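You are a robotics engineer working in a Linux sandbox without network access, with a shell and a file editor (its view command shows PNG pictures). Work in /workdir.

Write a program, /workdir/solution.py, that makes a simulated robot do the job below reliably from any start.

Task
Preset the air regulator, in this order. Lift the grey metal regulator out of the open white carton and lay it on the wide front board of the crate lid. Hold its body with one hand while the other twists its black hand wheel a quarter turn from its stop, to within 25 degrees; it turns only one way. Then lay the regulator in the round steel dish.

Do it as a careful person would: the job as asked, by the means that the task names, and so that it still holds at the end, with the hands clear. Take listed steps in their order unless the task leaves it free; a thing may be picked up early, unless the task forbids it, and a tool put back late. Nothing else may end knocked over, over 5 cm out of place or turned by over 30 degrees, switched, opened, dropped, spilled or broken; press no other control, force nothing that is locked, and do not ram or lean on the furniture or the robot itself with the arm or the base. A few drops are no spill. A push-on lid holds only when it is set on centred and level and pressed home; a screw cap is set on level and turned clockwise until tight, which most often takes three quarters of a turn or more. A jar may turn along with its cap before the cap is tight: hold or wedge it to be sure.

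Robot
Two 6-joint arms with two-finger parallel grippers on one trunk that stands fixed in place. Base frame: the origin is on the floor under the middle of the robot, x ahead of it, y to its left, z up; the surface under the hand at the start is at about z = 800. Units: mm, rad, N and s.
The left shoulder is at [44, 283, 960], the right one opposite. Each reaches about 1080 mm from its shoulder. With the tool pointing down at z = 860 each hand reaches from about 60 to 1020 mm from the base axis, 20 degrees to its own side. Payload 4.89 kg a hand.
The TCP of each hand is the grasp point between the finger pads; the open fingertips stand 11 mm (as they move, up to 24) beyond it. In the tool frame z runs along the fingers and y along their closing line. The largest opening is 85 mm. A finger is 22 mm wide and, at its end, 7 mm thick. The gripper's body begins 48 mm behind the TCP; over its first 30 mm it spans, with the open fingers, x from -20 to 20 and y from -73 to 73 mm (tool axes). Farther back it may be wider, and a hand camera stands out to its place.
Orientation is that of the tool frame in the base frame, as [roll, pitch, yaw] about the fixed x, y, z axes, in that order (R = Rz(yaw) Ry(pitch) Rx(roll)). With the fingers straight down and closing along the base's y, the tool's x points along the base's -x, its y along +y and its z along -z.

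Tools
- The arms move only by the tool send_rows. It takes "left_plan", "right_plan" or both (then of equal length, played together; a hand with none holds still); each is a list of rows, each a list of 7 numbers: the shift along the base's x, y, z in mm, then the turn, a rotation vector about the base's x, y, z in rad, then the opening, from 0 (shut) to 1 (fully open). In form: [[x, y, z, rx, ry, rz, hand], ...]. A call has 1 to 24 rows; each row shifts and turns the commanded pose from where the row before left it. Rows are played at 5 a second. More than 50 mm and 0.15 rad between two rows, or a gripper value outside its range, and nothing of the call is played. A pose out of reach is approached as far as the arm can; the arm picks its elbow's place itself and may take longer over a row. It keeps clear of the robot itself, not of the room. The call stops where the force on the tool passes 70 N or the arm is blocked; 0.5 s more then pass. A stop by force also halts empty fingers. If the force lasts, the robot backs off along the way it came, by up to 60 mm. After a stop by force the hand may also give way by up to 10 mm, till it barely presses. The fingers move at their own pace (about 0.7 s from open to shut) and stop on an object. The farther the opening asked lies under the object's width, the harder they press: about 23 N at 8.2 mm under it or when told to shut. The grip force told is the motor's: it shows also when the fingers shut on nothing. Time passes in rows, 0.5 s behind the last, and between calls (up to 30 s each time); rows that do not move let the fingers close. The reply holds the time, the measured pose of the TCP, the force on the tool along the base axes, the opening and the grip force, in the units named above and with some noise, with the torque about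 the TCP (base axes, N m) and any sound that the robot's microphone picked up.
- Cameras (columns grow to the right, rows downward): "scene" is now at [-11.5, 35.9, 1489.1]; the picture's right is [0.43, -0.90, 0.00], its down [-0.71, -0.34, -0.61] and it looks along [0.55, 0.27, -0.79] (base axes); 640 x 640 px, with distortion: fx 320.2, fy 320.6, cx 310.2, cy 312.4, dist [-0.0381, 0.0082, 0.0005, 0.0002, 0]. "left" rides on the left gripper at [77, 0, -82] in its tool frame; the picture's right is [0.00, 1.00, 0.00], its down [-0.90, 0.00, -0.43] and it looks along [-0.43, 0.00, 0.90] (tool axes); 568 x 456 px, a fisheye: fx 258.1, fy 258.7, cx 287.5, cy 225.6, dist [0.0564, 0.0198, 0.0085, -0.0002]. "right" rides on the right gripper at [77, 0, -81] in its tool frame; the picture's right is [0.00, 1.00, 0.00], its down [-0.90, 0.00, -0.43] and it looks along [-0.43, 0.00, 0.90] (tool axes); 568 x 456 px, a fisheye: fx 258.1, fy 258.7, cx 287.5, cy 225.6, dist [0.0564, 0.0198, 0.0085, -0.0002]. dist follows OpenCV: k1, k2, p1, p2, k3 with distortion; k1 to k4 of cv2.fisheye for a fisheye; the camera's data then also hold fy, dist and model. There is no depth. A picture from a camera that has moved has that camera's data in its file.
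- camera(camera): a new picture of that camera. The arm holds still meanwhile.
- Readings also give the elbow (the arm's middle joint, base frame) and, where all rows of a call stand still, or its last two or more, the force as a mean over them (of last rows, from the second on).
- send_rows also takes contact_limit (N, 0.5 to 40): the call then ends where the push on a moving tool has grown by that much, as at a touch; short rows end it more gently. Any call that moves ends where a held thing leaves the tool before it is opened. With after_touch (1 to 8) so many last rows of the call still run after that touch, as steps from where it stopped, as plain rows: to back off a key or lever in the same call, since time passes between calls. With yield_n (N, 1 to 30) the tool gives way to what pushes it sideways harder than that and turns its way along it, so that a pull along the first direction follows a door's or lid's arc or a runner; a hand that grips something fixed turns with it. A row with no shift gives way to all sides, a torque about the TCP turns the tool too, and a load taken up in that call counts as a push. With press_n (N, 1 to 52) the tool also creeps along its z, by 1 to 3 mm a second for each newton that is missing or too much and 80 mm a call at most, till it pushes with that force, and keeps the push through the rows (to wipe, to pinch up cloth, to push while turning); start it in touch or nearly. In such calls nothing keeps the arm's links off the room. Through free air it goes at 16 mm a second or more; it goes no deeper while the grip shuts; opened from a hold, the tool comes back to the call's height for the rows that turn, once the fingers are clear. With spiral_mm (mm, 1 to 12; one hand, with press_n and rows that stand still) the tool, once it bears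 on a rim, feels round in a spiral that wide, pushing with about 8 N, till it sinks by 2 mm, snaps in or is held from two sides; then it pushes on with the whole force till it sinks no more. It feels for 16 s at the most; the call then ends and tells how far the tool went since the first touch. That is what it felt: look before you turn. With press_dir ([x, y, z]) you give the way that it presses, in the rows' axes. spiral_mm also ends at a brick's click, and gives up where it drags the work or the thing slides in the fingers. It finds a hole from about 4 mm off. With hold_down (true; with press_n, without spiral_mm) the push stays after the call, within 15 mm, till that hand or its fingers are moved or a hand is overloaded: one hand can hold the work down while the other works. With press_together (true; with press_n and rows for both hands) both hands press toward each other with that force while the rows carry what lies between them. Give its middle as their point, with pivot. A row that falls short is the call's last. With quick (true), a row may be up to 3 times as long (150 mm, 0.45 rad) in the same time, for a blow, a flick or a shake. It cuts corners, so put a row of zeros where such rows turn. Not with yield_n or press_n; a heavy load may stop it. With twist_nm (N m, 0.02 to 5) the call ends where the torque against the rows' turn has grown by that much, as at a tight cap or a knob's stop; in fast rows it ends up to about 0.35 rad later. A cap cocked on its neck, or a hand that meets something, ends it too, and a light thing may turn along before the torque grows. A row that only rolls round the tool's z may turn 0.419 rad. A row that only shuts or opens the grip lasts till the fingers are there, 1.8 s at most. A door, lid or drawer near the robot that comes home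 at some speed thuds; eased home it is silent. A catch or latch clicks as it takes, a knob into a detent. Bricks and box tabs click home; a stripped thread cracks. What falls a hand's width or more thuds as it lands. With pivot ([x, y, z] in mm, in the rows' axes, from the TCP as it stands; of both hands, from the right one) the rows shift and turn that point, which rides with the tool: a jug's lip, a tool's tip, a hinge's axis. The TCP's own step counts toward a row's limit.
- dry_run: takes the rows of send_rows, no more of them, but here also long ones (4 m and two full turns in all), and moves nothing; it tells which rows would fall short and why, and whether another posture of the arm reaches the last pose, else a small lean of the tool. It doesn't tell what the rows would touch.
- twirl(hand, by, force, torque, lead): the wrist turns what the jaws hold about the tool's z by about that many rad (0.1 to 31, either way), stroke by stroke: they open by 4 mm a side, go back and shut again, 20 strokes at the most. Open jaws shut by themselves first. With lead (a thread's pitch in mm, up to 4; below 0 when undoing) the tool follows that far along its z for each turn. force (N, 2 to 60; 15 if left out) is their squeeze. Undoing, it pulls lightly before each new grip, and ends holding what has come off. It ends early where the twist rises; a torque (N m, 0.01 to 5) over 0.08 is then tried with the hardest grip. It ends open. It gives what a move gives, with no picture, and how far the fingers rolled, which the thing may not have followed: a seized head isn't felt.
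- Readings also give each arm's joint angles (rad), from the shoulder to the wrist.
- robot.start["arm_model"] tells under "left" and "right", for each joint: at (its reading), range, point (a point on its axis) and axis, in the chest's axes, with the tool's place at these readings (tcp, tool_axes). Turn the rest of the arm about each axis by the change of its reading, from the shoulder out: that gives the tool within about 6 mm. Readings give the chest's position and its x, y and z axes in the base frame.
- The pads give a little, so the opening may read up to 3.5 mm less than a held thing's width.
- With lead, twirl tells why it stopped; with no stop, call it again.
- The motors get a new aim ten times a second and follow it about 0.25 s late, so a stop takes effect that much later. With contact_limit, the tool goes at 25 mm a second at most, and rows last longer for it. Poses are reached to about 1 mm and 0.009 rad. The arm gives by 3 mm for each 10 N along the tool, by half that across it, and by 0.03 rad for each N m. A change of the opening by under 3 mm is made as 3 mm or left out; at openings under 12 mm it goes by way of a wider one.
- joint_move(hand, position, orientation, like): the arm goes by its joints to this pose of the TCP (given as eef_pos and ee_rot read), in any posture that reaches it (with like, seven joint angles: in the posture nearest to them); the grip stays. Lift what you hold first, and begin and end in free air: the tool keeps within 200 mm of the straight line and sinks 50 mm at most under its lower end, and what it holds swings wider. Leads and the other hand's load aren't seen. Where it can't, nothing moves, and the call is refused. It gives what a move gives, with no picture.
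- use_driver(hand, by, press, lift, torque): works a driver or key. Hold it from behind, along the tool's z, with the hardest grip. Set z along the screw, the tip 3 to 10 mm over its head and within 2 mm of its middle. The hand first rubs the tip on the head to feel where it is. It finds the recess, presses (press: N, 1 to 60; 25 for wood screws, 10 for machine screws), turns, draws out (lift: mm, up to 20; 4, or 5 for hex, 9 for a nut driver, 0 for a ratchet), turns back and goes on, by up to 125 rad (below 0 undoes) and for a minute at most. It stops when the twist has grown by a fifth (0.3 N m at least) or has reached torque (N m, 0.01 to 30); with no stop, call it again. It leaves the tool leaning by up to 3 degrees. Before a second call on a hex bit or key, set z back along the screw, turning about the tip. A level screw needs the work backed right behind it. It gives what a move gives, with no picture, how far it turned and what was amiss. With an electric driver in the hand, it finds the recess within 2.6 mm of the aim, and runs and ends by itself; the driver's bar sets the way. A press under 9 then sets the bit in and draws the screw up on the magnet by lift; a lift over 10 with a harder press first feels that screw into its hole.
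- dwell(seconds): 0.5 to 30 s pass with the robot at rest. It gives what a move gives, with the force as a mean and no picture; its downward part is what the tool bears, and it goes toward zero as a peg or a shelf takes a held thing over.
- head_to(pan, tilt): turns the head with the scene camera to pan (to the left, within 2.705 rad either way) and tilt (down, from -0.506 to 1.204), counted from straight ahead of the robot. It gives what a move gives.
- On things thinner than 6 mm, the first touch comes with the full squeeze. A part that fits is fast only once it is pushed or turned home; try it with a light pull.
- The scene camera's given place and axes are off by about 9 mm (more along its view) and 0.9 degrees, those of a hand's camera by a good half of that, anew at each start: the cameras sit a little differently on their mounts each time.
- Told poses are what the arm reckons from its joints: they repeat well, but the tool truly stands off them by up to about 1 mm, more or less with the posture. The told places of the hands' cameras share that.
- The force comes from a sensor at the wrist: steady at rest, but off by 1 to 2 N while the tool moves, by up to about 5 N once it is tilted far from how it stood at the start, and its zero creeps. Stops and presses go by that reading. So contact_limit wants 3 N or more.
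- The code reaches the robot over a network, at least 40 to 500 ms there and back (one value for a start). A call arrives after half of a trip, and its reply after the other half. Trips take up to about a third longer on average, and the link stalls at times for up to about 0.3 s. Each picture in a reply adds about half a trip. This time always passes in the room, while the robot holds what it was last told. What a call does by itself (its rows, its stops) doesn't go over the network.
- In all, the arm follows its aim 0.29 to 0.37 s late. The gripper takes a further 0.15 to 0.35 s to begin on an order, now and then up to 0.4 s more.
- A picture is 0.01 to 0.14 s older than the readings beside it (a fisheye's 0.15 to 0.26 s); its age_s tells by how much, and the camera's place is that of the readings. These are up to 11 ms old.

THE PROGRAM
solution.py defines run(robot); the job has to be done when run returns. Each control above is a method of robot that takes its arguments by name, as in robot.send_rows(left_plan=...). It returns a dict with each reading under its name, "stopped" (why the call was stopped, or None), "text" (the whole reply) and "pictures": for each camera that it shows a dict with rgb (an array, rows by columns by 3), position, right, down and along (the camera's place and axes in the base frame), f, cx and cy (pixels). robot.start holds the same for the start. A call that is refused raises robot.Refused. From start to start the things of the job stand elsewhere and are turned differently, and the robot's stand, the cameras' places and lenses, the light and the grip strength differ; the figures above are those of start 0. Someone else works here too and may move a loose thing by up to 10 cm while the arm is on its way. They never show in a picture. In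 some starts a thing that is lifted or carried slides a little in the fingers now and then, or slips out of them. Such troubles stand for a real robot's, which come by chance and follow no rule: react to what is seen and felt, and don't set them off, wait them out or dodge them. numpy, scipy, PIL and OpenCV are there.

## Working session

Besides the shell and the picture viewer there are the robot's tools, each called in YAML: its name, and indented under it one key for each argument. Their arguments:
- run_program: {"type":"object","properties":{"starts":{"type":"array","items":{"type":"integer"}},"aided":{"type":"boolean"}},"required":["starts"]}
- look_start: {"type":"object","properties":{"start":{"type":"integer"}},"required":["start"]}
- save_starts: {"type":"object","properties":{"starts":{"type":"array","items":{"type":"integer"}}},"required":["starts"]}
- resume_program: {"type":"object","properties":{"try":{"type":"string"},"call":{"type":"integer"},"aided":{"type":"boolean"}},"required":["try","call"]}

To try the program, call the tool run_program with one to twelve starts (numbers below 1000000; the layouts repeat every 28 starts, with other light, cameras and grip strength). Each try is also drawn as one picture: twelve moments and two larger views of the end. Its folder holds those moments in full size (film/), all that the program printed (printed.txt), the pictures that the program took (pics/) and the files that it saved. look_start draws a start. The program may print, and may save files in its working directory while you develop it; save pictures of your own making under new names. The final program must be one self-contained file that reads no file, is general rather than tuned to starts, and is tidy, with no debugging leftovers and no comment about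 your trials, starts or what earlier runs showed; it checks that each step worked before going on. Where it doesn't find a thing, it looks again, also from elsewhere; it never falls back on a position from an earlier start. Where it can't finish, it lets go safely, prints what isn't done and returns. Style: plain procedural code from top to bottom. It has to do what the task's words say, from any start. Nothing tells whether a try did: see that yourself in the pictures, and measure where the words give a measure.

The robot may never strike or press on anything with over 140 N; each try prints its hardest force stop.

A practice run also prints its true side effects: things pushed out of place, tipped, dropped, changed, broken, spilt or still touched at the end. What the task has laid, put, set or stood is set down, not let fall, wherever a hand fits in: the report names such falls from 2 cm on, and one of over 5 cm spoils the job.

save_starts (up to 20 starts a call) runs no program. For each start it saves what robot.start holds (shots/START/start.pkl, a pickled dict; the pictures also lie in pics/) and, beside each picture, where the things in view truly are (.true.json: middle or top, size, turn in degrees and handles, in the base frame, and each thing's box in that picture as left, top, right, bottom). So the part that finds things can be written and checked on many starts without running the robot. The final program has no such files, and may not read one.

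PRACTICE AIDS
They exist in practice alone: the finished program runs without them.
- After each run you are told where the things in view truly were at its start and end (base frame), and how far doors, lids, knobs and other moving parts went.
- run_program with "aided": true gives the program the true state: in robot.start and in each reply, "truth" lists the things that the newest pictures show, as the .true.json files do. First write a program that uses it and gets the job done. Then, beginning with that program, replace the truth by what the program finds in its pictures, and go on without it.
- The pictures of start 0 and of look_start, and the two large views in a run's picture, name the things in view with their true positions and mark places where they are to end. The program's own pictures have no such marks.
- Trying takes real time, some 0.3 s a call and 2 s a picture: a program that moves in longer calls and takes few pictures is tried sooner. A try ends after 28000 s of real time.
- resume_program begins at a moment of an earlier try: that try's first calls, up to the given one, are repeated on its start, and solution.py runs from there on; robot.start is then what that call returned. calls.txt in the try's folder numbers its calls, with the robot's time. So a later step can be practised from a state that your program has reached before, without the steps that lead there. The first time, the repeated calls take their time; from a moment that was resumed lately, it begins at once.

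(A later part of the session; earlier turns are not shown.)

```bash
cd /workdir && for s in 8 7 13 4; do echo == $s; cut -c1-200 runs/010_start$s/log.txt; done
```

```text
== 8
#3 p01 find_board: 454 true [465.0, -30.0, 817.0]
#3 p01 fit_dish: 0.07 [309. 477. 859.] err [-82.3 926.    0. ]
#6 p02 fit_dish: 0.87 [ 392. -447.  859.] err [1.  1.7 0. ]
#10 p03 see_regulator: 0.75/0.74 n7 [900. 142. 828.] h271 p-0 r-0 err [-1.  -1.  -0.  -0.   0.  -0.3] wheel -0
#13 p04 see_regulator: 0.78/0.78 n2 [900. 142. 828.] h271 p0 r-0 err [-0.6 -0.8  0.  -0.  -0.  -0.4] wheel -0
#16 p04 set_fingers: left w 52.1 F [-0.2, 0.2, 3.6]
#16 p04 grip: NARROW
#21 p05 check_hold: 0.90 [452.  90. 899.] h270 p-1 r0 err [-0.5 -1.   0.5  0.   0.6  0.2] wheel 0 slid [-0.2 -0.8  0.7  0.1  0.7  0. ]
   #24 t=37.4 left STOP row 7 (left hand): the force on the tool changed by as much [453.2, 98.6, 875.1] F [0.7, -0.1, -3.4] T [0.05, 0.13, -0.01] w 52.1 []
#30 p06 see_regulator: 0.78/0.74 n2 [452.  90. 843.] h270 p0 r-0 err [ 0.3 -0.8 -0.  -0.  -0.  -0.3] wheel 0
#33 p07 see_regulator: 0.72/0.67 n2 [453.  90. 843.] h270 p0 r-0 err [ 0.1 -0.4  0.  -0.  -0.  -0.3] wheel 0
#36 p07 set_fingers: left w 52.1 F [0.5, -0.5, 0.0]
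#36 p07 grip: HOLDING
#39 p08 fit_regulator: 0.89 [452.  90. 845.] h270 p0 r-0 err [-0.3 -0.7  1.6 -0.2 -0.3 -0.1] wheel 0
#42 p08 set_fingers: right w 40.3 F [0.3, 0.7, 1.8]
#46 p08 set_fingers: right w 40.3 F [0.5, 0.8, 1.6]
#50 p08 set_fingers: right w 40.9 F [0.3, 0.6, 1.9]
#54 p08 twist_wheel: turned 89.9
#62 p09 see_regulator: 0.75/0.73 n2 [452.  92. 843.] h270 p0 r-0 err [-1.8 -1.2 -0.  -0.  -0.   0.3] wheel 88
#66 p10 see_regulator: 0.72/0.72 n2 [452.  90. 843.] h270 p0 r-0 err [-0.3 -1.2  0.  -0.  -0.   0.1] wheel 88
#69 p10 set_fingers: right w 52.1 F [-0.2, -0.4, 0.2]
#69 p10 grip: DEEP
   #71 t=116.3 right STOP row 6 (right hand): the held thing left the tool; the comma [436.9, -68.1, 918.7] F [-0.4, -0.4, 0.3] T [0.04, -0.05, 0.0] w 3.6 []
#71 p10 carry: FAILED
#71 p10 bring_to_dish: FAILED
#74 p10 let_go: done
#78 p11 see_regulator: 0.82/0.78 n8 [444.   4. 843.] h270 p0 r-0 err [-1.5 -0.7 -0.  -0.  -0.   0.3] wheel 88
#81 p12 see_regulator: 0.84/0.76 n2 [444.   4. 843.] h270 p0 r-0 err [-1.8 -1.2 -0.  -0.  -0.   0.3] wheel 88
#85 p13 see_regulator: 0.76/0.64 n2 [444.   2. 843.] h270 p0 r-0 err [ 0.4 -0.9 -0.  -0.  -0.  -0. ] wheel 88
#88 p13 set_fingers: right w 52.1 F [-0.1, -0.5, 0.8]
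#88 p13 grip: DEEP
#92 p14 check_hold: 0.46 [ 391. -450.  892.] h270 p1 r0 err [-1.5 -0.8 14.   0.4 -2.6  0.3] wheel 88 slid [ -3.1  -0.5 -13.9   0.4   2.2   0.3]
#92 p14 fit_dish: 0.14 [ 346. -439.  859.] err [-41.6  92.6  -0. ]
#96 p15 check_hold: 0.88 [ 392. -574.  894.] h270 p-0 r-1 err [ 0.1 -0.1  1.  -0.7  0.6  0.1] wheel 88 slid [  1.3   0.2 -12.3  -0.7   3.4  -0.3]
#96 p15 fit_dish: 0.72 [ 389. -533.  859.] err [ 0.6 -0.9  0. ]
#100 p16 check_hold: 0.92 [ 388. -538.  906.] h270 p3 r-0 err [-0.3  0.5  1.  -0.3  0.4 -0.2] wheel 88 slid [ 0.3  0.1  0.  -0.4 -0.1  0. ]
#100 p16 fit_dish: 0.73 [ 389. -533.  859.] err [ 0.5 -1.   0. ]
   #103 t=171.5 right STOP row 6 (right hand): the force on the tool changed by as muc [388.1, -536.3, 900.0] F [-0.2, -0.6, -3.2] T [0.09, -0.02, 0.02] w 52.1 []
#110 p17 fit_dish: 0.95 [ 388. -531.  859.] err [0.3 1.5 0. ]
#110 p17 see_regulator: 0.81/0.00 n2 [ 388. -535.  858.] h270 p4 r-4 err [-3.  -0.1 -0.3 -4.  -0.3 -0.2] wheel 88
Done: the regulator is preset and lies in the dish.
== 7
#3 p01 find_board: 506 true [515.0, 20.0, 817.0]
#3 p01 fit_dish: 0.93 [562. -22. 859.] err [ 1.4 -1.3 -0. ]
#6 p02 fit_dish: 0.79 [561. -23. 859.] err [-0.4 -2.3  0. ]
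#10 p03 see_regulator: 0.78/0.78 n7 [950. 192. 828.] h272 p-0 r-0 err [-1.5 -0.7 -0.  -0.   0.  -0.1] wheel -0
#13 p04 see_regulator: 0.69/0.67 n2 [951. 192. 828.] h271 p0 r-0 err [-1.  -0.1 -0.  -0.  -0.  -0.4] wheel -0
#16 p04 set_fingers: left w 52.5 F [0.4, -0.1, 2.4]
#16 p04 grip: NARROW
   #19 t=38.5 left STOP row 1 (left hand): the held thing left the tool; the comman [505.5, 284.7, 927.8] F [0.1, 0.3, 0.6] T [-0.03, 0.01, 0.0] w 31.7 []
#21 p05 check_hold: 0.36 [505. 291. 880.] h270 p-42 r0 err [-0.6 15.2 37.  -4.5 42.  13. ] wheel 0 slid [-13.4  -0.9 -17.    0.1  41.9   0.1]
#22 p05 set_down: FAILED
#25 p05 let_go: done
#28 p06 see_regulator: 0.75/0.62 n7 [490. 294. 843.] h256 p0 r-0 err [-0.1  0.3 -0.  -0.  -0.  -0.3] wheel 0
#31 p07 see_regulator: 0.68/0.68 n8 [490. 294. 843.] h256 p0 r0 err [-0.   0.3  0.   0.  -0.  -0.1] wheel 0
#34 p07 set_fingers: left w 51.8 F [0.3, 0.5, 0.2]
#34 p07 grip: DEEP
#39 p08 check_hold: 0.75 [507. 277. 900.] h270 p-1 r-0 err [-1.   0.6  0.8 -0.2  0.8 -0.2] wheel 0 slid [-0.7 -0.1  1.  -0.4  0.9 -0.3]
   #42 t=81.5 left STOP row 7 (left hand): the force on the tool changed by as much [507.2, 275.7, 857.5] F [0.2, 0.4, -4.3] T [-0.08, 0.03, 0.0] w 51.8 []
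#48 p09 see_regulator: 0.83/0.74 n2 [507. 276. 843.] h270 p0 r-0 err [-0.5 -0.4 -0.  -0.  -0.   0.1] wheel 0
#51 p10 see_regulator: 0.66/0.54 n8 [525. 358. 838.] h262 p4 r0 err [-1.5  1.1 -4.6  0.  -3.7 -0.8] wheel 0
#51 p10 hover_over: FAILED
#51 p10 grip: HOLDING FAILED
#54 p11 see_regulator: 0.76/0.68 n8 [524. 357. 843.] h263 p0 r-0 err [-0.1  0.  -0.  -0.  -0.   0.2] wheel 0
#57 p12 see_regulator: 0.70/0.66 n2 [523. 358. 843.] h263 p0 r-0 err [-0.7 -0.7 -0.  -0.  -0.   0. ] wheel 0
#60 p13 see_regulator: 0.71/0.66 n7 [523. 358. 843.] h263 p0 r-0 err [-0.7 -0.7 -0.  -0.  -0.  -0. ] wheel 0
#63 p14 see_regulator: 0.69/0.69 n2 [524. 358. 843.] h263 p-0 r0 err [-0.5 -0.6  0.   0.   0.   0.1] wheel 0
#66 p14 set_fingers: left w 51.8 F [0.0, 0.8, 0.3]
#66 p14 grip: DEEP
   #67 t=123.0 left STOP row 6 (left hand): the held thing left the tool; the comman [522.6, 356.5, 912.3] F [0.4, 0.4, -0.3] T [-0.06, 0.06, -0.01] w 25.0 []
#67 p14 carry: FAILED
#70 p14 let_go: done
#73 p15 see_regulator: 0.73/0.64 n7 [527. 357. 843.] h266 p-0 r-0 err [-0.8 -0.4 -0.  -0.   0.   0.2] wheel 5
#76 p16 see_regulator: 0.69/0.62 n2 [527. 357. 843.] h266 p0 r-0 err [-0.7  0.3  0.  -0.  -0.  -0. ] wheel 5
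#79 p16 set_fingers: left w 51.8 F [0.1, 0.0, 0.8]
#79 p16 grip: DEEP
#84 p17 check_hold: 0.72 [507. 277. 899.] h270 p-1 r-0 err [-1.2  0.5  0.7 -0.2  1.   0.3] wheel 5 slid [-0.3 -0.1  0.8 -0.3  0.9 -0.1]
   #87 t=158.7 left STOP row 6 (left hand): the force on the tool changed by as much [506.9, 274.8, 856.8] F [0.1, 0.0, -2.8] T [0.02, 0.07, 0.01] w 51.8 []
#93 p18 see_regulator: 0.78/0.74 n2 [506. 276. 843.] h270 p0 r-0 err [-0.   0.2 -0.  -0.  -0.  -0.1] wheel 5
#96 p19 see_regulator: 0.69/0.64 n8 [507. 276. 843.] h270 p0 r-0 err [-0.3  0.6  0.  -0.  -0.  -0.3] wheel 5
#99 p19 set_fingers: left w 51.8 F [0.0, 0.4, 0.3]
#99 p19 grip: HOLDING
#102 p20 fit_regulator: 0.79 [505. 277. 843.] h270 p1 r0 err [-0.5 -1.   0.   0.2 -0.5  0.3] wheel 5
#105 p20 set_fingers: right w 41.3 F [0.0, 0.5, -0.1]
#109 p20 set_fingers: right w 41.3 F [0.6, 0.0, -0.1]
#113 p20 set_fingers: right w 40.6 F [-0.6, 0.1, 0.2]
#117 p20 twist_wheel: turned 89.9
#125 p21 see_regulator: 0.77/0.69 n2 [505. 276. 843.] h270 p-0 r-0 err [ 0.1 -0.6 -0.  -0.   0.   0.3] wheel 92
#128 p22 see_regulator: 0.69/0.69 n2 [506. 276. 843.] h270 p0 r-0 err [-0.2 -0.1  0.  -0.  -0.   0.3] wheel 92
#131 p22 set_fingers: left w 51.8 F [-0.2, 0.1, 0.6]
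#131 p22 grip: DEEP
#135 p23 check_hold: 0.73 [560. -26. 901.] h270 p3 r-0 err [-0.2  0.2  1.5 -0.3  0.8 -0.2] wheel 92 slid [-0.4 -0.  -4.9 -0.5  0.5  0. ]
#135 p23 fit_dish: 0.99 [561. -21. 859.] err [0.5 0.2 0. ]
   #138 t=257.2 left STOP row 5 (left hand): the force on the tool changed by as much [561.3, -23.8, 878.6] F [0.7, 0.3, -3.4] T [-0.05, 0.08, -0.01] w 51.8 []
#144 p24 fit_dish: 0.89 [561. -21. 859.] err [0.1 0.1 0. ]
#144 p24 see_regulator: 0.82/0.00 n2 [561. -24. 855.] h270 p6 r-2 err [-0.7 -0.4 -4.  -1.6 -2.7 -0. ] wheel 92
Done: the regulator is preset and lies in the dish.
== 13
#3 p01 find_board: 404 true [415.0, -30.0, 817.0]
#3 p01 fit_dish: 0.10 [260. -26. 859.] err [-179.8  272.1   -0. ]
#6 p02 fit_dish: 0.91 [ 440. -298.  859.] err [ 0.2 -0.4 -0. ]
#10 p03 see_regulator: 0.77/0.77 n7 [853. 143. 828.] h272 p-0 r0 err [-1.5  2.4 -0.   0.   0.   0.3] wheel -0
#13 p04 see_regulator: 0.81/0.81 n2 [852. 142. 828.] h272 p0 r-0 err [-0.7  1.4  0.  -0.  -0.   0.1] wheel -0
#16 p04 set_fingers: left w 51.9 F [-0.3, 0.0, -0.3]
#16 p04 grip: NARROW
#21 p05 check_hold: 0.88 [403.  91. 899.] h271 p-1 r0 err [ 0.   0.5  1.6 -0.   0.8  0.7] wheel 0 slid [0.1 0.9 1.2 0.  0.7 0.7]
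   #24 t=41.1 left STOP row 6 (left hand): the force on the tool changed by as much [402.5, 100.1, 874.4] F [0.3, -0.6, -3.3] T [0.07, 0.04, 0.0] w 51.9 []
#30 p06 see_regulator: 0.83/0.75 n2 [404.  91. 843.] h270 p-0 r-0 err [ 0.2  2.5 -0.  -0.   0.   0.3] wheel 0
#33 p07 see_regulator: 0.88/0.88 n8 [347.  86. 843.] h327 p0 r0 err [ 0.7  0.8  0.   0.  -0.   0.2] wheel 0
#33 p07 hover_over: FAILED
#33 p07 grip: HOLDING FAILED
#36 p08 see_regulator: 0.87/0.81 n8 [348.  86. 843.] h328 p0 r-0 err [ 1.4  0.8 -0.  -0.  -0.   0.3] wheel 0
#39 p09 see_regulator: 0.81/0.77 n7 [348.  86. 843.] h328 p-0 r-0 err [ 1.1  1.1 -0.  -0.   0.   0.4] wheel 0
#42 p10 see_regulator: 0.79/0.73 n2 [346.  86. 843.] h328 p0 r0 err [-0.5  0.   0.   0.  -0.   0.6] wheel 0
#45 p10 set_fingers: left w 51.9 F [0.6, 0.1, 0.1]
#45 p10 grip: DEEP
#50 p11 check_hold: 0.70 [404.  90. 899.] h270 p-1 r0 err [-0.4  0.8  1.7  0.2  1.1  0.6] wheel 0 slid [-0.   0.6  1.3 -0.1  1.1 -0.2]
   #53 t=85.9 left STOP row 6 (left hand): the force on the tool changed by as much [402.4, 90.1, 856.2] F [-0.1, -0.1, -4.2] T [-0.01, -0.02, 0.02] w 51.9 []
#59 p12 see_regulator: 0.78/0.74 n2 [404.  90. 843.] h270 p0 r-0 err [-0.1  1.4 -0.  -0.  -0.   0.7] wheel -0
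#62 p13 see_regulator: 0.73/0.67 n2 [404.  90. 843.] h270 p0 r-0 err [-0.2  1.2  0.  -0.  -0.   0.6] wheel -0
#65 p13 set_fingers: left w 51.9 F [0.9, -0.1, 0.3]
#65 p13 grip: HOLDING
#68 p14 fit_regulator: 0.82 [404.  88. 844.] h270 p1 r-0 err [ 1.6  0.1  0.9 -0.  -0.7  0.1] wheel 0
#71 p14 set_fingers: right w 40.7 F [0.4, 0.0, -0.1]
#75 p14 set_fingers: right w 40.5 F [-0.2, -0.8, -0.5]
#79 p14 set_fingers: right w 40.5 F [-1.3, -1.8, -0.2]
#83 p14 twist_wheel: turned 89.8
#91 p15 see_regulator: 0.82/0.75 n2 [404.  89. 843.] h270 p0 r-0 err [ 1.2  0.2 -0.  -0.  -0.  -0.1] wheel 89
#95 p16 see_regulator: 0.73/0.66 n2 [405.  89. 843.] h270 p0 r-0 err [ 0.9  0.7 -0.  -0.  -0.  -0.3] wheel 89
#98 p16 set_fingers: right w 51.9 F [-0.4, -0.7, 0.4]
#98 p16 grip: DEEP
#102 p17 check_hold: 0.72 [ 440. -301.  906.] h270 p3 r-1 err [ 0.6 -0.1  1.1 -0.5  0.8 -0.1] wheel 89 slid [ 0.1  0.2  1.5 -0.5  0.4 -0. ]
#102 p17 fit_dish: 1.00 [ 440. -299.  859.] err [-0.2 -1.   0. ]
   #105 t=180.3 right STOP row 5 (right hand): the force on the tool changed by as muc [439.3, -302.0, 870.7] F [-0.2, -0.2, -2.7] T [0.13, 0.01, 0.02] w 51.9 []
#112 p18 fit_dish: 0.97 [ 440. -299.  859.] err [-0.5 -1.1  0. ]
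#112 p18 see_regulator: 0.83/0.00 n2 [ 439. -302.  859.] h270 p5 r-3 err [-0.1 -0.9 -0.1 -2.5 -1.1  0.3] wheel 89
Done: the regulator is preset and lies in the dish.
== 4
#3 p01 find_board: 405 true [415.0, 70.0, 817.0]
#3 p01 fit_dish: 0.95 [ 482. -193.  859.] err [ 0.7  0.7 -0. ]
#6 p02 fit_dish: 0.93 [ 481. -194.  859.] err [ 0.1 -0.3  0. ]
#10 p03 see_regulator: 0.78/0.71 n7 [852. 242. 828.] h272 p-0 r-0 err [-1.1  0.6 -0.  -0.   0.  -0.2] wheel -0
#13 p04 see_regulator: 0.81/0.79 n2 [852. 242. 828.] h272 p0 r-0 err [-1.1  0.8 -0.  -0.  -0.  -0.2] wheel -0
#16 p04 set_fingers: left w 52.0 F [-0.6, 0.0, 2.5]
#16 p04 grip: NARROW
   #17 t=31.1 left STOP row 5 (left hand): the held thing left the tool; the comman [850.4, 250.6, 920.8] F [-0.2, -0.2, -0.5] T [0.04, -0.02, -0.01] w 33.6 []
#17 p04 carry: FAILED
#20 p04 let_go: done
#23 p05 see_regulator: 0.78/0.72 n7 [853. 243. 828.] h272 p-0 r-0 err [-0.5  0.3 -0.  -0.   0.  -0. ] wheel 0
#26 p06 see_regulator: 0.83/0.82 n2 [853. 243. 828.] h272 p0 r-0 err [-0.7  0.3 -0.  -0.  -0.  -0. ] wheel 0
#29 p06 set_fingers: left w 52.0 F [-0.8, 0.7, 0.1]
#29 p06 grip: NARROW
#34 p07 check_hold: 0.88 [406. 106. 892.] h270 p-4 r-0 err [-1.1 -0.1  0.9 -0.1  0.7  0.1] wheel 0 slid [-1.   0.1 -5.7 -0.3  4.3 -0.1]
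   #37 t=68.7 left STOP row 6 (left hand): the force on the tool changed by as much [405.1, 114.8, 880.5] F [-0.5, 0.2, -2.6] T [0.03, 0.02, 0.02] w 52.0 []
#43 p08 see_regulator: 0.84/0.76 n2 [406. 105. 843.] h270 p-0 r-0 err [-0.5  0.5 -0.  -0.   0.  -0.1] wheel 0
#46 p09 see_regulator: 0.66/0.66 n2 [406. 105. 843.] h270 p0 r-0 err [-1.1  0.7 -0.  -0.  -0.  -0.3] wheel 0
#49 p09 set_fingers: left w 52.0 F [-0.1, 0.3, 0.1]
#49 p09 grip: HOLDING
#52 p10 fit_regulator: 0.86 [406. 103. 844.] h270 p1 r0 err [ 0.7 -0.2  1.   0.2 -0.6  0.1] wheel 0
#55 p10 set_fingers: right w 40.5 F [-2.3, 1.5, 0.6]
#59 p10 set_fingers: right w 40.5 F [-1.9, 0.3, 0.3]
#63 p10 set_fingers: right w 40.7 F [-1.7, -2.5, 0.7]
#67 p10 twist_wheel: turned 89.8
#75 p11 see_regulator: 0.80/0.76 n2 [406. 104. 843.] h270 p0 r-0 err [-0.2 -0.1 -0.  -0.  -0.  -0.4] wheel 88
#79 p12 see_regulator: 0.71/0.66 n2 [406. 105. 843.] h270 p0 r-0 err [-0.8 -0.1  0.  -0.  -0.  -0.2] wheel 88
#82 p12 set_fingers: right w 52.0 F [0.4, -0.1, 2.9]
#82 p12 grip: DEEP
#86 p13 check_hold: 0.77 [ 481. -198.  900.] h270 p3 r-0 err [ 0.1 -0.   0.9 -0.2  0.8 -0.2] wheel 88 slid [ 0.   0.2 -5.1 -0.1  0.7 -0. ]
#86 p13 fit_dish: 0.98 [ 481. -194.  859.] err [ 0.2 -0.2  0. ]
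   #89 t=172.9 right STOP row 6 (right hand): the force on the tool changed by as muc [480.9, -196.4, 877.6] F [-0.7, 0.0, -2.8] T [0.07, -0.12, 0.02] w 52.0 []
#96 p14 fit_dish: 0.97 [ 482. -195.  859.] err [ 0.7 -0.7  0. ]
#96 p14 see_regulator: 0.83/0.00 n2 [ 481. -197.  859.] h270 p4 r-2 err [-0.6  0.1  0.2 -2.1 -0.5  0.1] wheel 88
Done: the regulator is preset and lies in the dish.
```

View /workdir/runs/010_start8/film.png

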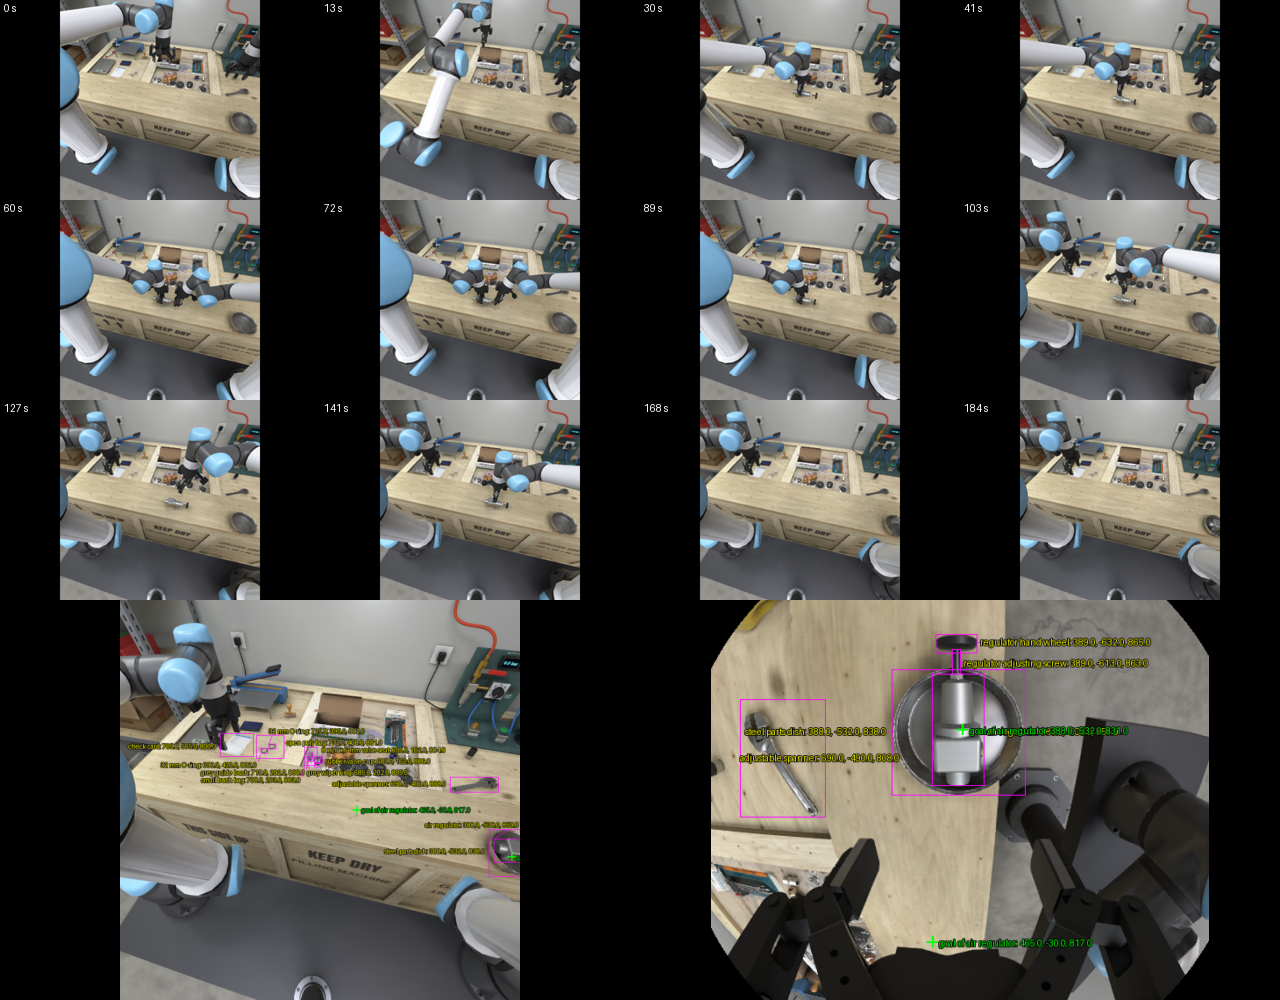

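```bash
cd /workdir; wc -l dev/*.py; cat mk.sh
```

```text
   66 dev/a1.py
   42 dev/ba.py
   63 dev/base.py
    9 dev/ds.py
   15 dev/e1.py
   15 dev/e2.py
   26 dev/e3.py
   41 dev/ev.py
   30 dev/feat.py
   57 dev/fingers.py
   55 dev/fitdims.py
   12 dev/fits.py
   55 dev/geo.py
   79 dev/log.py
   14 dev/mont.py
  391 dev/p1_vision.py
  564 dev/p2_motion.py
   19 dev/t.py
   11 dev/veto.py
   26 dev/x1.py
 1590 total
#!/bin/bash
cd /workdir
if [ "$1" = final ]; then cat dev/p1_vision.py dev/p2_motion.py > solution.py; else cat dev/p1_vision.py dev/p2_motion.py dev/log.py $1 > solution.py; fi
python3 -c "import ast;ast.parse(open('solution.py').read())"
```

```bash
cd /workdir; cat dev/p2_motion.py
```

```text
# ---------------------------------------------------------------- moving the arms

HANDS = ("left", "right")
SIDE = {"left": 1, "right": -1}
WRIST_BEHIND_TCP = 242.0
WRIST_LINK = 100.0
ARM_OFFSET = 134.0      # of the wrist, sideways from the arm's upright axis
FULL_STRETCH = 811.0    # upper arm and forearm, a little short of straight

# What is known so far: the newest readings; each hand's commanded pose, opening and camera mount;
# the board, the dish, and where the regulator lay in the carton.
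state = {}


def remember(reply):
    state["now"] = reply
    return reply


def tool_pose(hand):
    now = state["now"]
    return pose(now[hand + "_eef_pos"], Rotation.from_euler("xyz", now[hand + "_ee_rot"]).as_matrix())


def width(hand):
    return state["now"][hand + "_width"]


def pointing_down(camera_heading):
    """Fingers straight down, with the hand's camera standing out in this compass direction."""
    return turn(Z, camera_heading) @ turn(X, 180)


def stretch(hand, T):
    """The distance that upper arm and forearm must span for this tool pose."""
    wrist = apply(T, -WRIST_BEHIND_TCP * Z) - state["shoulder"][hand]
    swing = math.atan2(wrist[1], wrist[0])
    swing += SIDE[hand] * math.asin(min(1.0, ARM_OFFSET / math.hypot(*wrist[:2])))
    hinge = np.array([-math.sin(swing), math.cos(swing), 0])
    span = wrist - WRIST_LINK * unit(np.cross(T[:3, 2], hinge))
    return np.linalg.norm(span - hinge * (span @ hinge))


def leaned(hand, T, about=None):
    """The pose, leaned toward the shoulder by as little as brings it within reach."""
    about = pose(T[:3, 3] if about is None else about)
    axis = np.cross(T[:3, 3] - state["shoulder"][hand], Z)
    for degrees in np.arange(0, 45, 0.25):
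        result = about @ turn(axis, degrees) @ inverse(about) @ T
        if stretch(hand, result) < FULL_STRETCH:
            break
    return result


def raised(T, height):
    return pose(height * Z) @ T


def move(robot, hand, *way, opening=None, step=40.0, **limits):
    """Go through the poses in straight lines. True if the last one was reached without a stop."""
    if opening is not None:
        state["opening"][hand] = opening
    rows, here = [], state["aim"][hand]
    for goal in way:
        shift = goal[:3, 3] - here[:3, 3]
        spin = Rotation.from_matrix(goal[:3, :3] @ here[:3, :3].T).as_rotvec()
        count = max(1, math.ceil(np.linalg.norm(shift) / step), math.ceil(np.linalg.norm(spin) / 0.12))
        rows += [[*(shift / count).tolist(), *(spin / count).tolist(), state["opening"][hand] / 85]] * count
        here = goal
    for first in range(0, len(rows), 24):
        reply = remember(robot.send_rows(**{hand + "_plan": rows[first:first + 24]}, **limits))
        if reply["stopped"]:
            break
    distance, angle = apart(tool_pose(hand), here)
    reached = not reply["stopped"] and distance < 6 and angle < 3
    state["aim"][hand] = here if reached else tool_pose(hand)
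    return reached


def travel(robot, hand, goal, clear_z, **options):
    """Rise to the height `clear_z`, cross over and come down to the goal.

    The wrist turns the way round that never points the camera away from the robot, where its
    last joint ends.
    """
    start, way = state["aim"][hand], []
    if start[2, 3] < clear_z - 1:
        way.append(leaned(hand, raised(start, clear_z - start[2, 3])))
    over = leaned(hand, raised(goal, max(0.0, clear_z - goal[2, 3])))
    if abs(heading(goal) - heading(start)) > 120:
        middle = ((way[0] if way else start)[:3, 3] + over[:3, 3]) / 2
        way.append(leaned(hand, pose(middle) @ pointing_down((heading(goal) + heading(start)) / 2)))
    way += [over, goal] if goal[2, 3] < clear_z - 1 else [goal]
    return move(robot, hand, *way, **options)


def set_fingers(robot, hand, opening):
    """Open or shut the fingers (mm) and give the width at which they came to rest."""
    move(robot, hand, state["aim"][hand], opening=opening)
    return width(hand)


def withdraw(robot, hand, distance=70.0):
    """Draw the hand straight back along its fingers."""
    return move(robot, hand, leaned(hand, state["aim"][hand] @ pose(-distance * Z)), step=20)


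def park(robot, hand, beside=0.0):
    """Take the hand up and out to its own side, clear of the other hand's work at y = `beside`."""
    y = SIDE[hand] * max(330.0, SIDE[hand] * beside + 320.0)
    return travel(robot, hand, pose((480, y, 1040)) @ pointing_down(180 - 90 * SIDE[hand]), 1000, opening=85)


def look(robot, hand):
    remember(robot.dwell(seconds=0.5))
    picture = robot.camera(camera=hand)["pictures"][hand]
    return make_view(picture, state["mount"][hand], tool_pose(hand), width(hand))


def look_at(robot, hand, place):
    """Hold the hand high over the place (x, y), its camera on the outer side, and take a picture."""
    point = np.array([*place, BOARD_Z + BLOCK])
    T = pose(point) @ pointing_down(180 - 90 * SIDE[hand]) @ pose((-35, 0, -190))
    travel(robot, hand, leaned(hand, T, about=point), 960, opening=85)
    return look(robot, hand)


# ---------------------------------------------------------------- finding things

REGULATOR_SCORE = 0.45  # the least scores at which a fit counts as found
DISH_SCORE = 0.62


def survey(robot):
    """Calibrate both hand cameras and find the front board and the dish. True if all is found."""
    calibrated = set()
    for x, y, z in ((500, 220, 1080), (420, 180, 1000), (560, 420, 1080), (440, 480, 1040)):
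        for hand in HANDS:
            travel(robot, hand, pose((x, SIDE[hand] * y, z)) @ pointing_down(180), 1000, opening=85)
            view = look(robot, hand)
            if hand not in calibrated:
                mount, support = find_mount(view)
                if support < 0.7:
                    continue
                calibrated.add(hand)
                state["mount"][hand] = mount
                view["camera"] = view["camera"] @ mount
            state["board"] = state["board"] or find_board(view)
            if state["board"]:
                see_dish(view)
        if len(calibrated) == 2 and state["dish"] is not None:
            return True
    return False


def see_dish(view):
    """Note where the dish stands, if this picture shows it."""
    rim, score = fit_dish(view, state["board"])
    if score > DISH_SCORE:
        state["dish"] = rim
    return score > DISH_SCORE


def over_board(T):
    return abs(T[0, 3] - state["board"]) < BOARD_DEPTH / 2 + 10


def see_regulator(view, expected=None):
    """The regulator's pose in this picture, or None."""
    def scored(start, spread, wheel_must_show):
        T, support = fit_regulator(view, start, spread)
        return T, support * looks_like_regulator(view, T, wheel_must_show)

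    def flat(T):
        """One picture tells height poorly, so try T lying flat on the board or the carton's floor."""
        eye, rest = view["camera"][:3, 3], (BOARD_Z if over_board(T) else CARTON_Z) + BLOCK
        place = eye + (T[:3, 3] - eye) * (eye[2] - rest) / (eye[2] - T[2, 3])
        return scored(pose(place) @ turn(Z, heading(T)), (6, 6, 0.01, 0.01, 0.01, 4), False)

    fits = [] if expected is None else [scored(expected, (6, 6, 4, 4, 3, 5), False)]
    if not fits or fits[0][1] < REGULATOR_SCORE + 0.12:
        fits += [scored(guess, (10, 10, 8, 8, 8, 8), True) for guess in regulator_guesses(view)]
    T, score = max(fits, key=lambda fit: fit[1], default=(None, 0.0))
    if score < REGULATOR_SCORE:
        return None
    level, level_score = flat(T)
    return level if level_score > 0.82 * score else T


def find_regulator(robot, hand, places, expected=None):
    """Look at one place after the other until the regulator is seen from nearly straight above."""
    for place in places:
        T = see_regulator(look_at(robot, hand, place), expected)
        if T is not None and math.dist(T[:2, 3], place) > 70:
            T = see_regulator(look_at(robot, hand, T[:2, 3]), T)
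        if T is not None:
            return T
    return None


def around(T, radius=120.0):
    return [T[:2, 3] + radius * np.array(step) for step in ((0, 0), (0, -1), (0, 1), (1, 0), (-1, 0))]


# ---------------------------------------------------------------- grasping and setting down

# Grasps on the block: the tool in the regulator's frame, the opening before, the width to be felt.
# DEEP and HOLDING pass beside the ports. SHALLOW stays over the ports and over what lies around;
# NARROW also fits between the carton's walls; ENDS needs no room at the sides at all.
DEEP = dict(tool=pose((1, 0, 13)), opening=72, width=2 * BLOCK)
HOLDING = dict(tool=pose((1, 0, 13)) @ turn(Y, -10), opening=72, width=2 * BLOCK)
SHALLOW = dict(tool=pose((-8, 0, 31)), opening=72, width=2 * BLOCK)
NARROW = dict(tool=pose((-8, -1.5, 31)), opening=59.5, width=2 * BLOCK)
ENDS = dict(tool=pose((BLOCK_X, 0, 40)) @ turn(Z, 90), opening=59.5, width=49)

CARRY_Z = 916.0         # height of the regulator's axis that clears the carton and the loose parts


def in_carton(regulator):
    bed = state["bed"]
    return not over_board(regulator) if bed is None else math.dist(regulator[:2, 3], bed[:2, 3]) < 40


def usual_grasp(regulator):
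    if in_carton(regulator):
        return NARROW
    off_dish = math.dist(regulator[:2, 3], state["dish"][:2, 3]) > DISH_RADIUS + 50
    return DEEP if over_board(regulator) and off_dish else SHALLOW


def tool_for(regulator, grasp):
    """The tool's pose for the grasp: not rolled far, its camera not pointing away from the robot."""
    roll = math.degrees(math.atan2(regulator[2, 1], regulator[2, 2]))
    upright = regulator @ turn(X, np.clip((roll + 45) % 90 - 45, -20, 20) - roll)
    T = upright @ grasp["tool"] @ pointing_down(0)
    return T if 65 < heading(T) <= 245 else T @ turn(Z, 180)


def hover_over(robot, hand, regulator, grasp):
    """Hold the fingers just over the regulator and aim anew. Gives its pose, or None if it has gone."""
    clear_z = CARRY_Z + 45
    for _ in range(4):
        goal = tool_for(regulator, grasp)
        over = leaned(hand, raised(goal, regulator[2, 3] + 80 - goal[2, 3]))
        if not travel(robot, hand, over, clear_z, opening=grasp["opening"]):
            return None
        seen = see_regulator(look(robot, hand), regulator)
        if seen is None or apart(seen, regulator)[0] > 25:
            return None
        if math.dist(seen[:2, 3], regulator[:2, 3]) < 5 and apart(seen, regulator)[1] < 8:
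            return seen
        regulator, clear_z = seen, 0.0
    return None


def descend(robot, hand, regulator, grasp):
    """Feel the way down round the block, stepping aside where a fingertip lands on something."""
    goal = tool_for(regulator, grasp)
    height = tool_pose(hand)[2, 3] - goal[2, 3] - 3
    for _ in range(4):
        move(robot, hand, leaned(hand, raised(goal, height)))
        untouched = np.array(state["now"][hand + "_torque"])
        way = [leaned(hand, raised(goal, h)) for h in (height / 2, 0)]
        if move(robot, hand, *way, step=5, contact_limit=6) or apart(tool_pose(hand), way[-1])[0] < 4:
            return True
        tool = tool_pose(hand)
        touching_side = -np.sign((state["now"][hand + "_torque"] - untouched) @ tool[:3, 0])
        on_block = tool[2, 3] - fingertip(grasp["opening"]) < regulator[2, 3] + BLOCK + 5
        goal = goal @ pose(touching_side * (2.5 if on_block else -2.5) * Y)
        height = tool[2, 3] - goal[2, 3] + 10
    return False


def grip(robot, hand, regulator, grasp):
    """Shut the hand on the block. Gives the regulator's pose in the tool frame, or None."""
    regulator = hover_over(robot, hand, regulator, grasp)
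    if regulator is None:
        return None
    if not descend(robot, hand, regulator, grasp) or abs(set_fingers(robot, hand, 0) - grasp["width"]) > 3.5:
        set_fingers(robot, hand, grasp["opening"])
        withdraw(robot, hand)
        return None
    if grasp is NARROW:
        state["bed"] = regulator
    held = inverse(tool_pose(hand)) @ regulator
    face = held[:3, abs(held[1, :3]).argmax()]
    squared = pose(axes=Rotation.from_rotvec(np.cross(face * np.sign(face[1]), Y)).as_matrix())
    middle = apply(held, BLOCK_X * X)
    return pose(middle * [1, 0, 1]) @ squared @ pose(-middle) @ held


def take_regulator(robot, hand, places, expected=None):
    """Find the regulator and grip it, by the block's ends if the usual grasp fails where it lies.

    Gives its pose in the tool frame and the grasp, or None twice.
    """
    failed_at = None
    for _ in range(6):
        regulator = find_regulator(robot, hand, places, expected)
        if regulator is None:
            break
        stuck = failed_at is not None and math.dist(failed_at[:2, 3], regulator[:2, 3]) < 12
        grasp = ENDS if stuck else usual_grasp(regulator)
        held = grip(robot, hand, regulator, grasp)
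        if held is not None:
            return held, grasp
        failed_at, expected = None if stuck else regulator, regulator
        places = [regulator[:2, 3], *places]
    return None, None


def holding(hand):
    return state["opening"][hand] == 0 and width(hand) > 44


def carry(robot, hand, held, goal, height):
    """Lift the regulator's axis to that height and take it over the goal. True if it is still held."""
    start = state["aim"][hand]
    rise = height - (start @ held)[2, 3]
    lift = [leaned(hand, raised(start, share * rise)) for share in (0.15, 0.45, 1)]
    if rise > 3 and not move(robot, hand, *lift, step=15):
        return False
    over = leaned(hand, raised(goal, height - goal[2, 3]) @ inverse(held))
    return travel(robot, hand, over, 0.0, step=30) and holding(hand)


def check_hold(view, held):
    """Where the regulator now sits in the fingers (tool frame): it may have slid or tipped."""
    closing = abs(held[1, :3])
    spread = np.r_[8 - 7 * closing, 0.5 + 9.5 * closing]
    fits = [fit_regulator(view, view["tool"] @ pose((x, 0, z)) @ turn(Y, tip) @ held, spread) for x, z, tip in
            ((0, 0, 0), (8, 0, 0), (-8, 0, 0), (0, 8, 0), (0, 3, 12), (0, 3, -12), (0, 3, 24), (0, 3, -24))]
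    T, support = max(fits, key=lambda fit: fit[1])
    return inverse(view["tool"]) @ T if support > 0.35 else held


def set_down(robot, hand, held, goal):
    """Lower the regulator to the goal until it is borne, let go and draw back. False if it is not."""
    goal = goal @ inverse(held)
    high = min(40.0, state["aim"][hand][2, 3] - goal[2, 3])
    move(robot, hand, leaned(hand, raised(goal, high)), step=20)
    for height, step in ((10, 5), (-12, 2)):
        if holding(hand) and not move(robot, hand, leaned(hand, raised(goal, height)), step=step, contact_limit=4):
            remember(robot.dwell(seconds=0.5))
            if not holding(hand) or tool_pose(hand)[2, 3] > goal[2, 3] + 9:
                return False
            release(robot, hand)
            return True
    return False


def release(robot, hand):
    set_fingers(robot, hand, max(width(hand), 2 * BLOCK) + 8)
    withdraw(robot, hand)


def let_go(robot, hand):
    """Open the hand without dropping anything: what it still holds is lowered to rest first."""
    remember(robot.dwell(seconds=1.0))
    if holding(hand):
        here = state["aim"][hand]
        move(robot, hand, raised(here, min(0.0, LID_Z + 20 - here[2, 3])), step=3, contact_limit=4)
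    release(robot, hand)


# ---------------------------------------------------------------- the three steps

def work_spot():
    """The regulator's pose in the middle of the board, wheel to the right, well off the dish."""
    dish_y = state["dish"][1, 3]
    y = max(90.0, dish_y + 300) if dish_y < 90 else min(90.0, dish_y - 260)
    return pose((state["board"], y, BOARD_Z + BLOCK)) @ turn(Z, 270)


def lay_on_board(robot, places, spot):
    """Fetch the regulator with the left hand and lay it at the spot. True once it is set down there."""
    for _ in range(6):
        held, grasp = take_regulator(robot, "left", places)
        if held is None:
            return False
        regulator, bed = tool_pose("left") @ held, state["bed"]
        places = [regulator[:2, 3], *places]
        if grasp is ENDS and bed is not None and in_carton(regulator) and regulator[2, 3] < bed[2, 3] + 5:
            # It lies against a wall: put it back in the middle, where the firmer grasp fits.
            if carry(robot, "left", held, bed, bed[2, 3] + 10) and set_down(robot, "left", held, bed):
                continue
        elif carry(robot, "left", held, spot, spot[2, 3] + 55 if grasp is DEEP else CARRY_Z):
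            for _ in range(2):
                move(robot, "left", raised(spot, 55) @ inverse(held))
                held = check_hold(look(robot, "left"), held)
                if set_down(robot, "left", held, spot):
                    return True
                if not holding("left"):
                    break
        let_go(robot, "left")
        places = around(tool_pose("left")) + places
    return False


def wheel_grasp(regulator, roll, back=0.0):
    """The tool across the wheel's rim, leaning away from the body and rolled about the wheel's axis."""
    return (regulator @ pose(WHEEL_X * X) @ turn(-X, roll) @ turn(Y, 20)
            @ pose((15 + back) * Z) @ pointing_down(0))


def twist_wheel(robot, regulator, turned):
    """Turn the wheel on to a quarter turn, in short strokes that keep the fingers off the board.

    Angles count clockwise as seen from the wheel's end. Gives the angle reached.
    """
    def roll_now():
        fingers = inverse(regulator)[:3, :3] @ tool_pose("right")[:3, 1]
        return math.degrees(math.atan2(fingers[2], -fingers[1]))

    def roll_to(roll, **limits):
        arc = np.linspace(roll_now(), roll, 7)[1:]
        return move(robot, "right", *[wheel_grasp(regulator, a) for a in arc], **limits)

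    def on_wheel():
        return abs(width("right") - 2 * WHEEL_RADIUS) < 4

    if not travel(robot, "right", wheel_grasp(regulator, 0, 45), regulator[2, 3] + 130, opening=54):
        return turned
    seen, support = fit_regulator(look(robot, "right"), regulator, (4, 3, 1.5, 0.1, 0.5, 0.3))
    if support < 0.35 or apart(seen, regulator)[0] > 10:
        return turned
    regulator = seen
    way = wheel_grasp(regulator, 0, 42), wheel_grasp(regulator, 0)
    if not move(robot, "right", *way, step=5, contact_limit=6):
        return turned
    sense = -1 if turned < 0 else 1
    for _ in range(8):
        stroke = sense * min(31.0, 90 - abs(turned))
        if abs(stroke) < 4 or not roll_to(-stroke / 2):
            break
        set_fingers(robot, "right", 0)
        if not on_wheel() or not holding("left"):
            break
        before = roll_now()
        free = roll_to(stroke / 2, twist_nm=0.45)
        if not on_wheel():
            break
        turned += roll_now() - before
        set_fingers(robot, "right", 54)
        if not free and abs(turned) < 20:
            sense, turned = -sense, 0.0
    set_fingers(robot, "right", 54)
    roll_to(0)
    return turned


def preset_wheel(robot, spot):
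    """Hold the body on the board with the left hand and turn the wheel with the right.

    Gives the regulator's pose once the wheel stands at a quarter turn, else None.
    """
    turned = 0.0
    for _ in range(8):
        regulator = find_regulator(robot, "left", around(spot), spot)
        if regulator is None:
            return None
        if math.dist(regulator[:2, 3], spot[:2, 3]) > 60 or abs(heading(regulator) - heading(spot)) > 25:
            if not lay_on_board(robot, around(regulator), spot):
                return None
            continue
        held = grip(robot, "left", regulator, HOLDING)
        if held is None:
            continue
        regulator = tool_pose("left") @ held
        turned = twist_wheel(robot, regulator, turned)
        withdraw(robot, "right")
        park(robot, "right", regulator[1, 3])
        release(robot, "left")
        if abs(abs(turned) - 90) < 8:
            return regulator
    return None


def resting_in_dish():
    """The regulator is longer than the dish: its block lies on the floor, its stem on the rim."""
    return state["dish"] @ turn(Z, 270) @ pose(3 * X) @ turn(Y, -3.5)


def bring_to_dish(robot, hand, held, height):
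    """Carry the regulator over the dish, wherever that now stands, and set it down in it."""
    misses = 0
    for _ in range(10):
        goal = resting_in_dish()
        goal[:2, 3] = around(goal)[misses % 5]
        if not carry(robot, hand, held, goal, height):
            return False
        view = look(robot, hand)
        held = check_hold(view, held)
        cover_load(view, view["tool"] @ held)
        misses = 0 if see_dish(view) else misses + 1
        if misses == 0 and math.dist(goal[:2, 3], resting_in_dish()[:2, 3]) < 8:
            if set_down(robot, hand, held, resting_in_dish()):
                return True
        if not holding(hand):
            return False
    return False


def lay_in_dish(robot, regulator):
    """Lay the regulator in the dish with the hand that reaches both best. True once it is seen there."""
    both = regulator, state["dish"]
    hand = min(HANDS, key=lambda h: max(math.dist(T[:3, 3], state["shoulder"][h]) for T in both))
    other = HANDS[1 - HANDS.index(hand)]
    park(robot, other, SIDE[other] * max(SIDE[other] * T[1, 3] for T in both))
    places = around(regulator)
    for _ in range(6):
        held, _ = take_regulator(robot, hand, places, regulator)
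        if held is None:
            return False
        height = state["dish"][2, 3] + 48 if over_board(tool_pose(hand)) else CARRY_Z
        if bring_to_dish(robot, hand, held, height):
            for place in around(state["dish"]):
                view = look_at(robot, hand, place)
                seen = see_regulator(view, resting_in_dish()) if see_dish(view) else None
                if seen is not None:
                    break
            if seen is not None and apart(seen, resting_in_dish())[0] < 25:
                return True
        else:
            let_go(robot, hand)
        regulator, places = resting_in_dish(), around(tool_pose(hand)) + places
    return False


def do_job(robot):
    """Gives None, or the part of the job that is not done."""
    if not survey(robot):
        return "the board or the dish was not found, so nothing is done"
    spot = work_spot()
    park(robot, "right", spot[1, 3])
    places = [(state["board"] + behind, y) for behind in (430, 220, 0) for y in (200, 0, 400)]
    if not lay_on_board(robot, places, spot):
        return "the regulator is not on the board, its wheel is not turned and it is not in the dish"
    regulator = preset_wheel(robot, spot)
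    if regulator is None:
        return "the wheel is not at a quarter turn and the regulator is not in the dish"
    if not lay_in_dish(robot, regulator):
        return "the regulator is not in the dish"
    return None


def run(robot):
    remember(robot.start)
    chest = np.array(robot.start["chest position"], float)
    state.update(board=None, dish=None, bed=None,
                 shoulder={hand: chest + robot.start["arm_model"][hand]["point"][0] for hand in HANDS},
                 aim={hand: tool_pose(hand) for hand in HANDS},
                 opening={hand: 85 for hand in HANDS},
                 mount={hand: np.eye(4) for hand in HANDS})
    try:
        undone = do_job(robot)
    except robot.Refused as refusal:
        undone = f"the job is unfinished, as a call was refused ({refusal})"
    for hand in HANDS:
        if state["opening"][hand] == 0:
            let_go(robot, hand)
    print("Not done: " + undone if undone else "Done: the regulator is preset and lies in the dish.")
```

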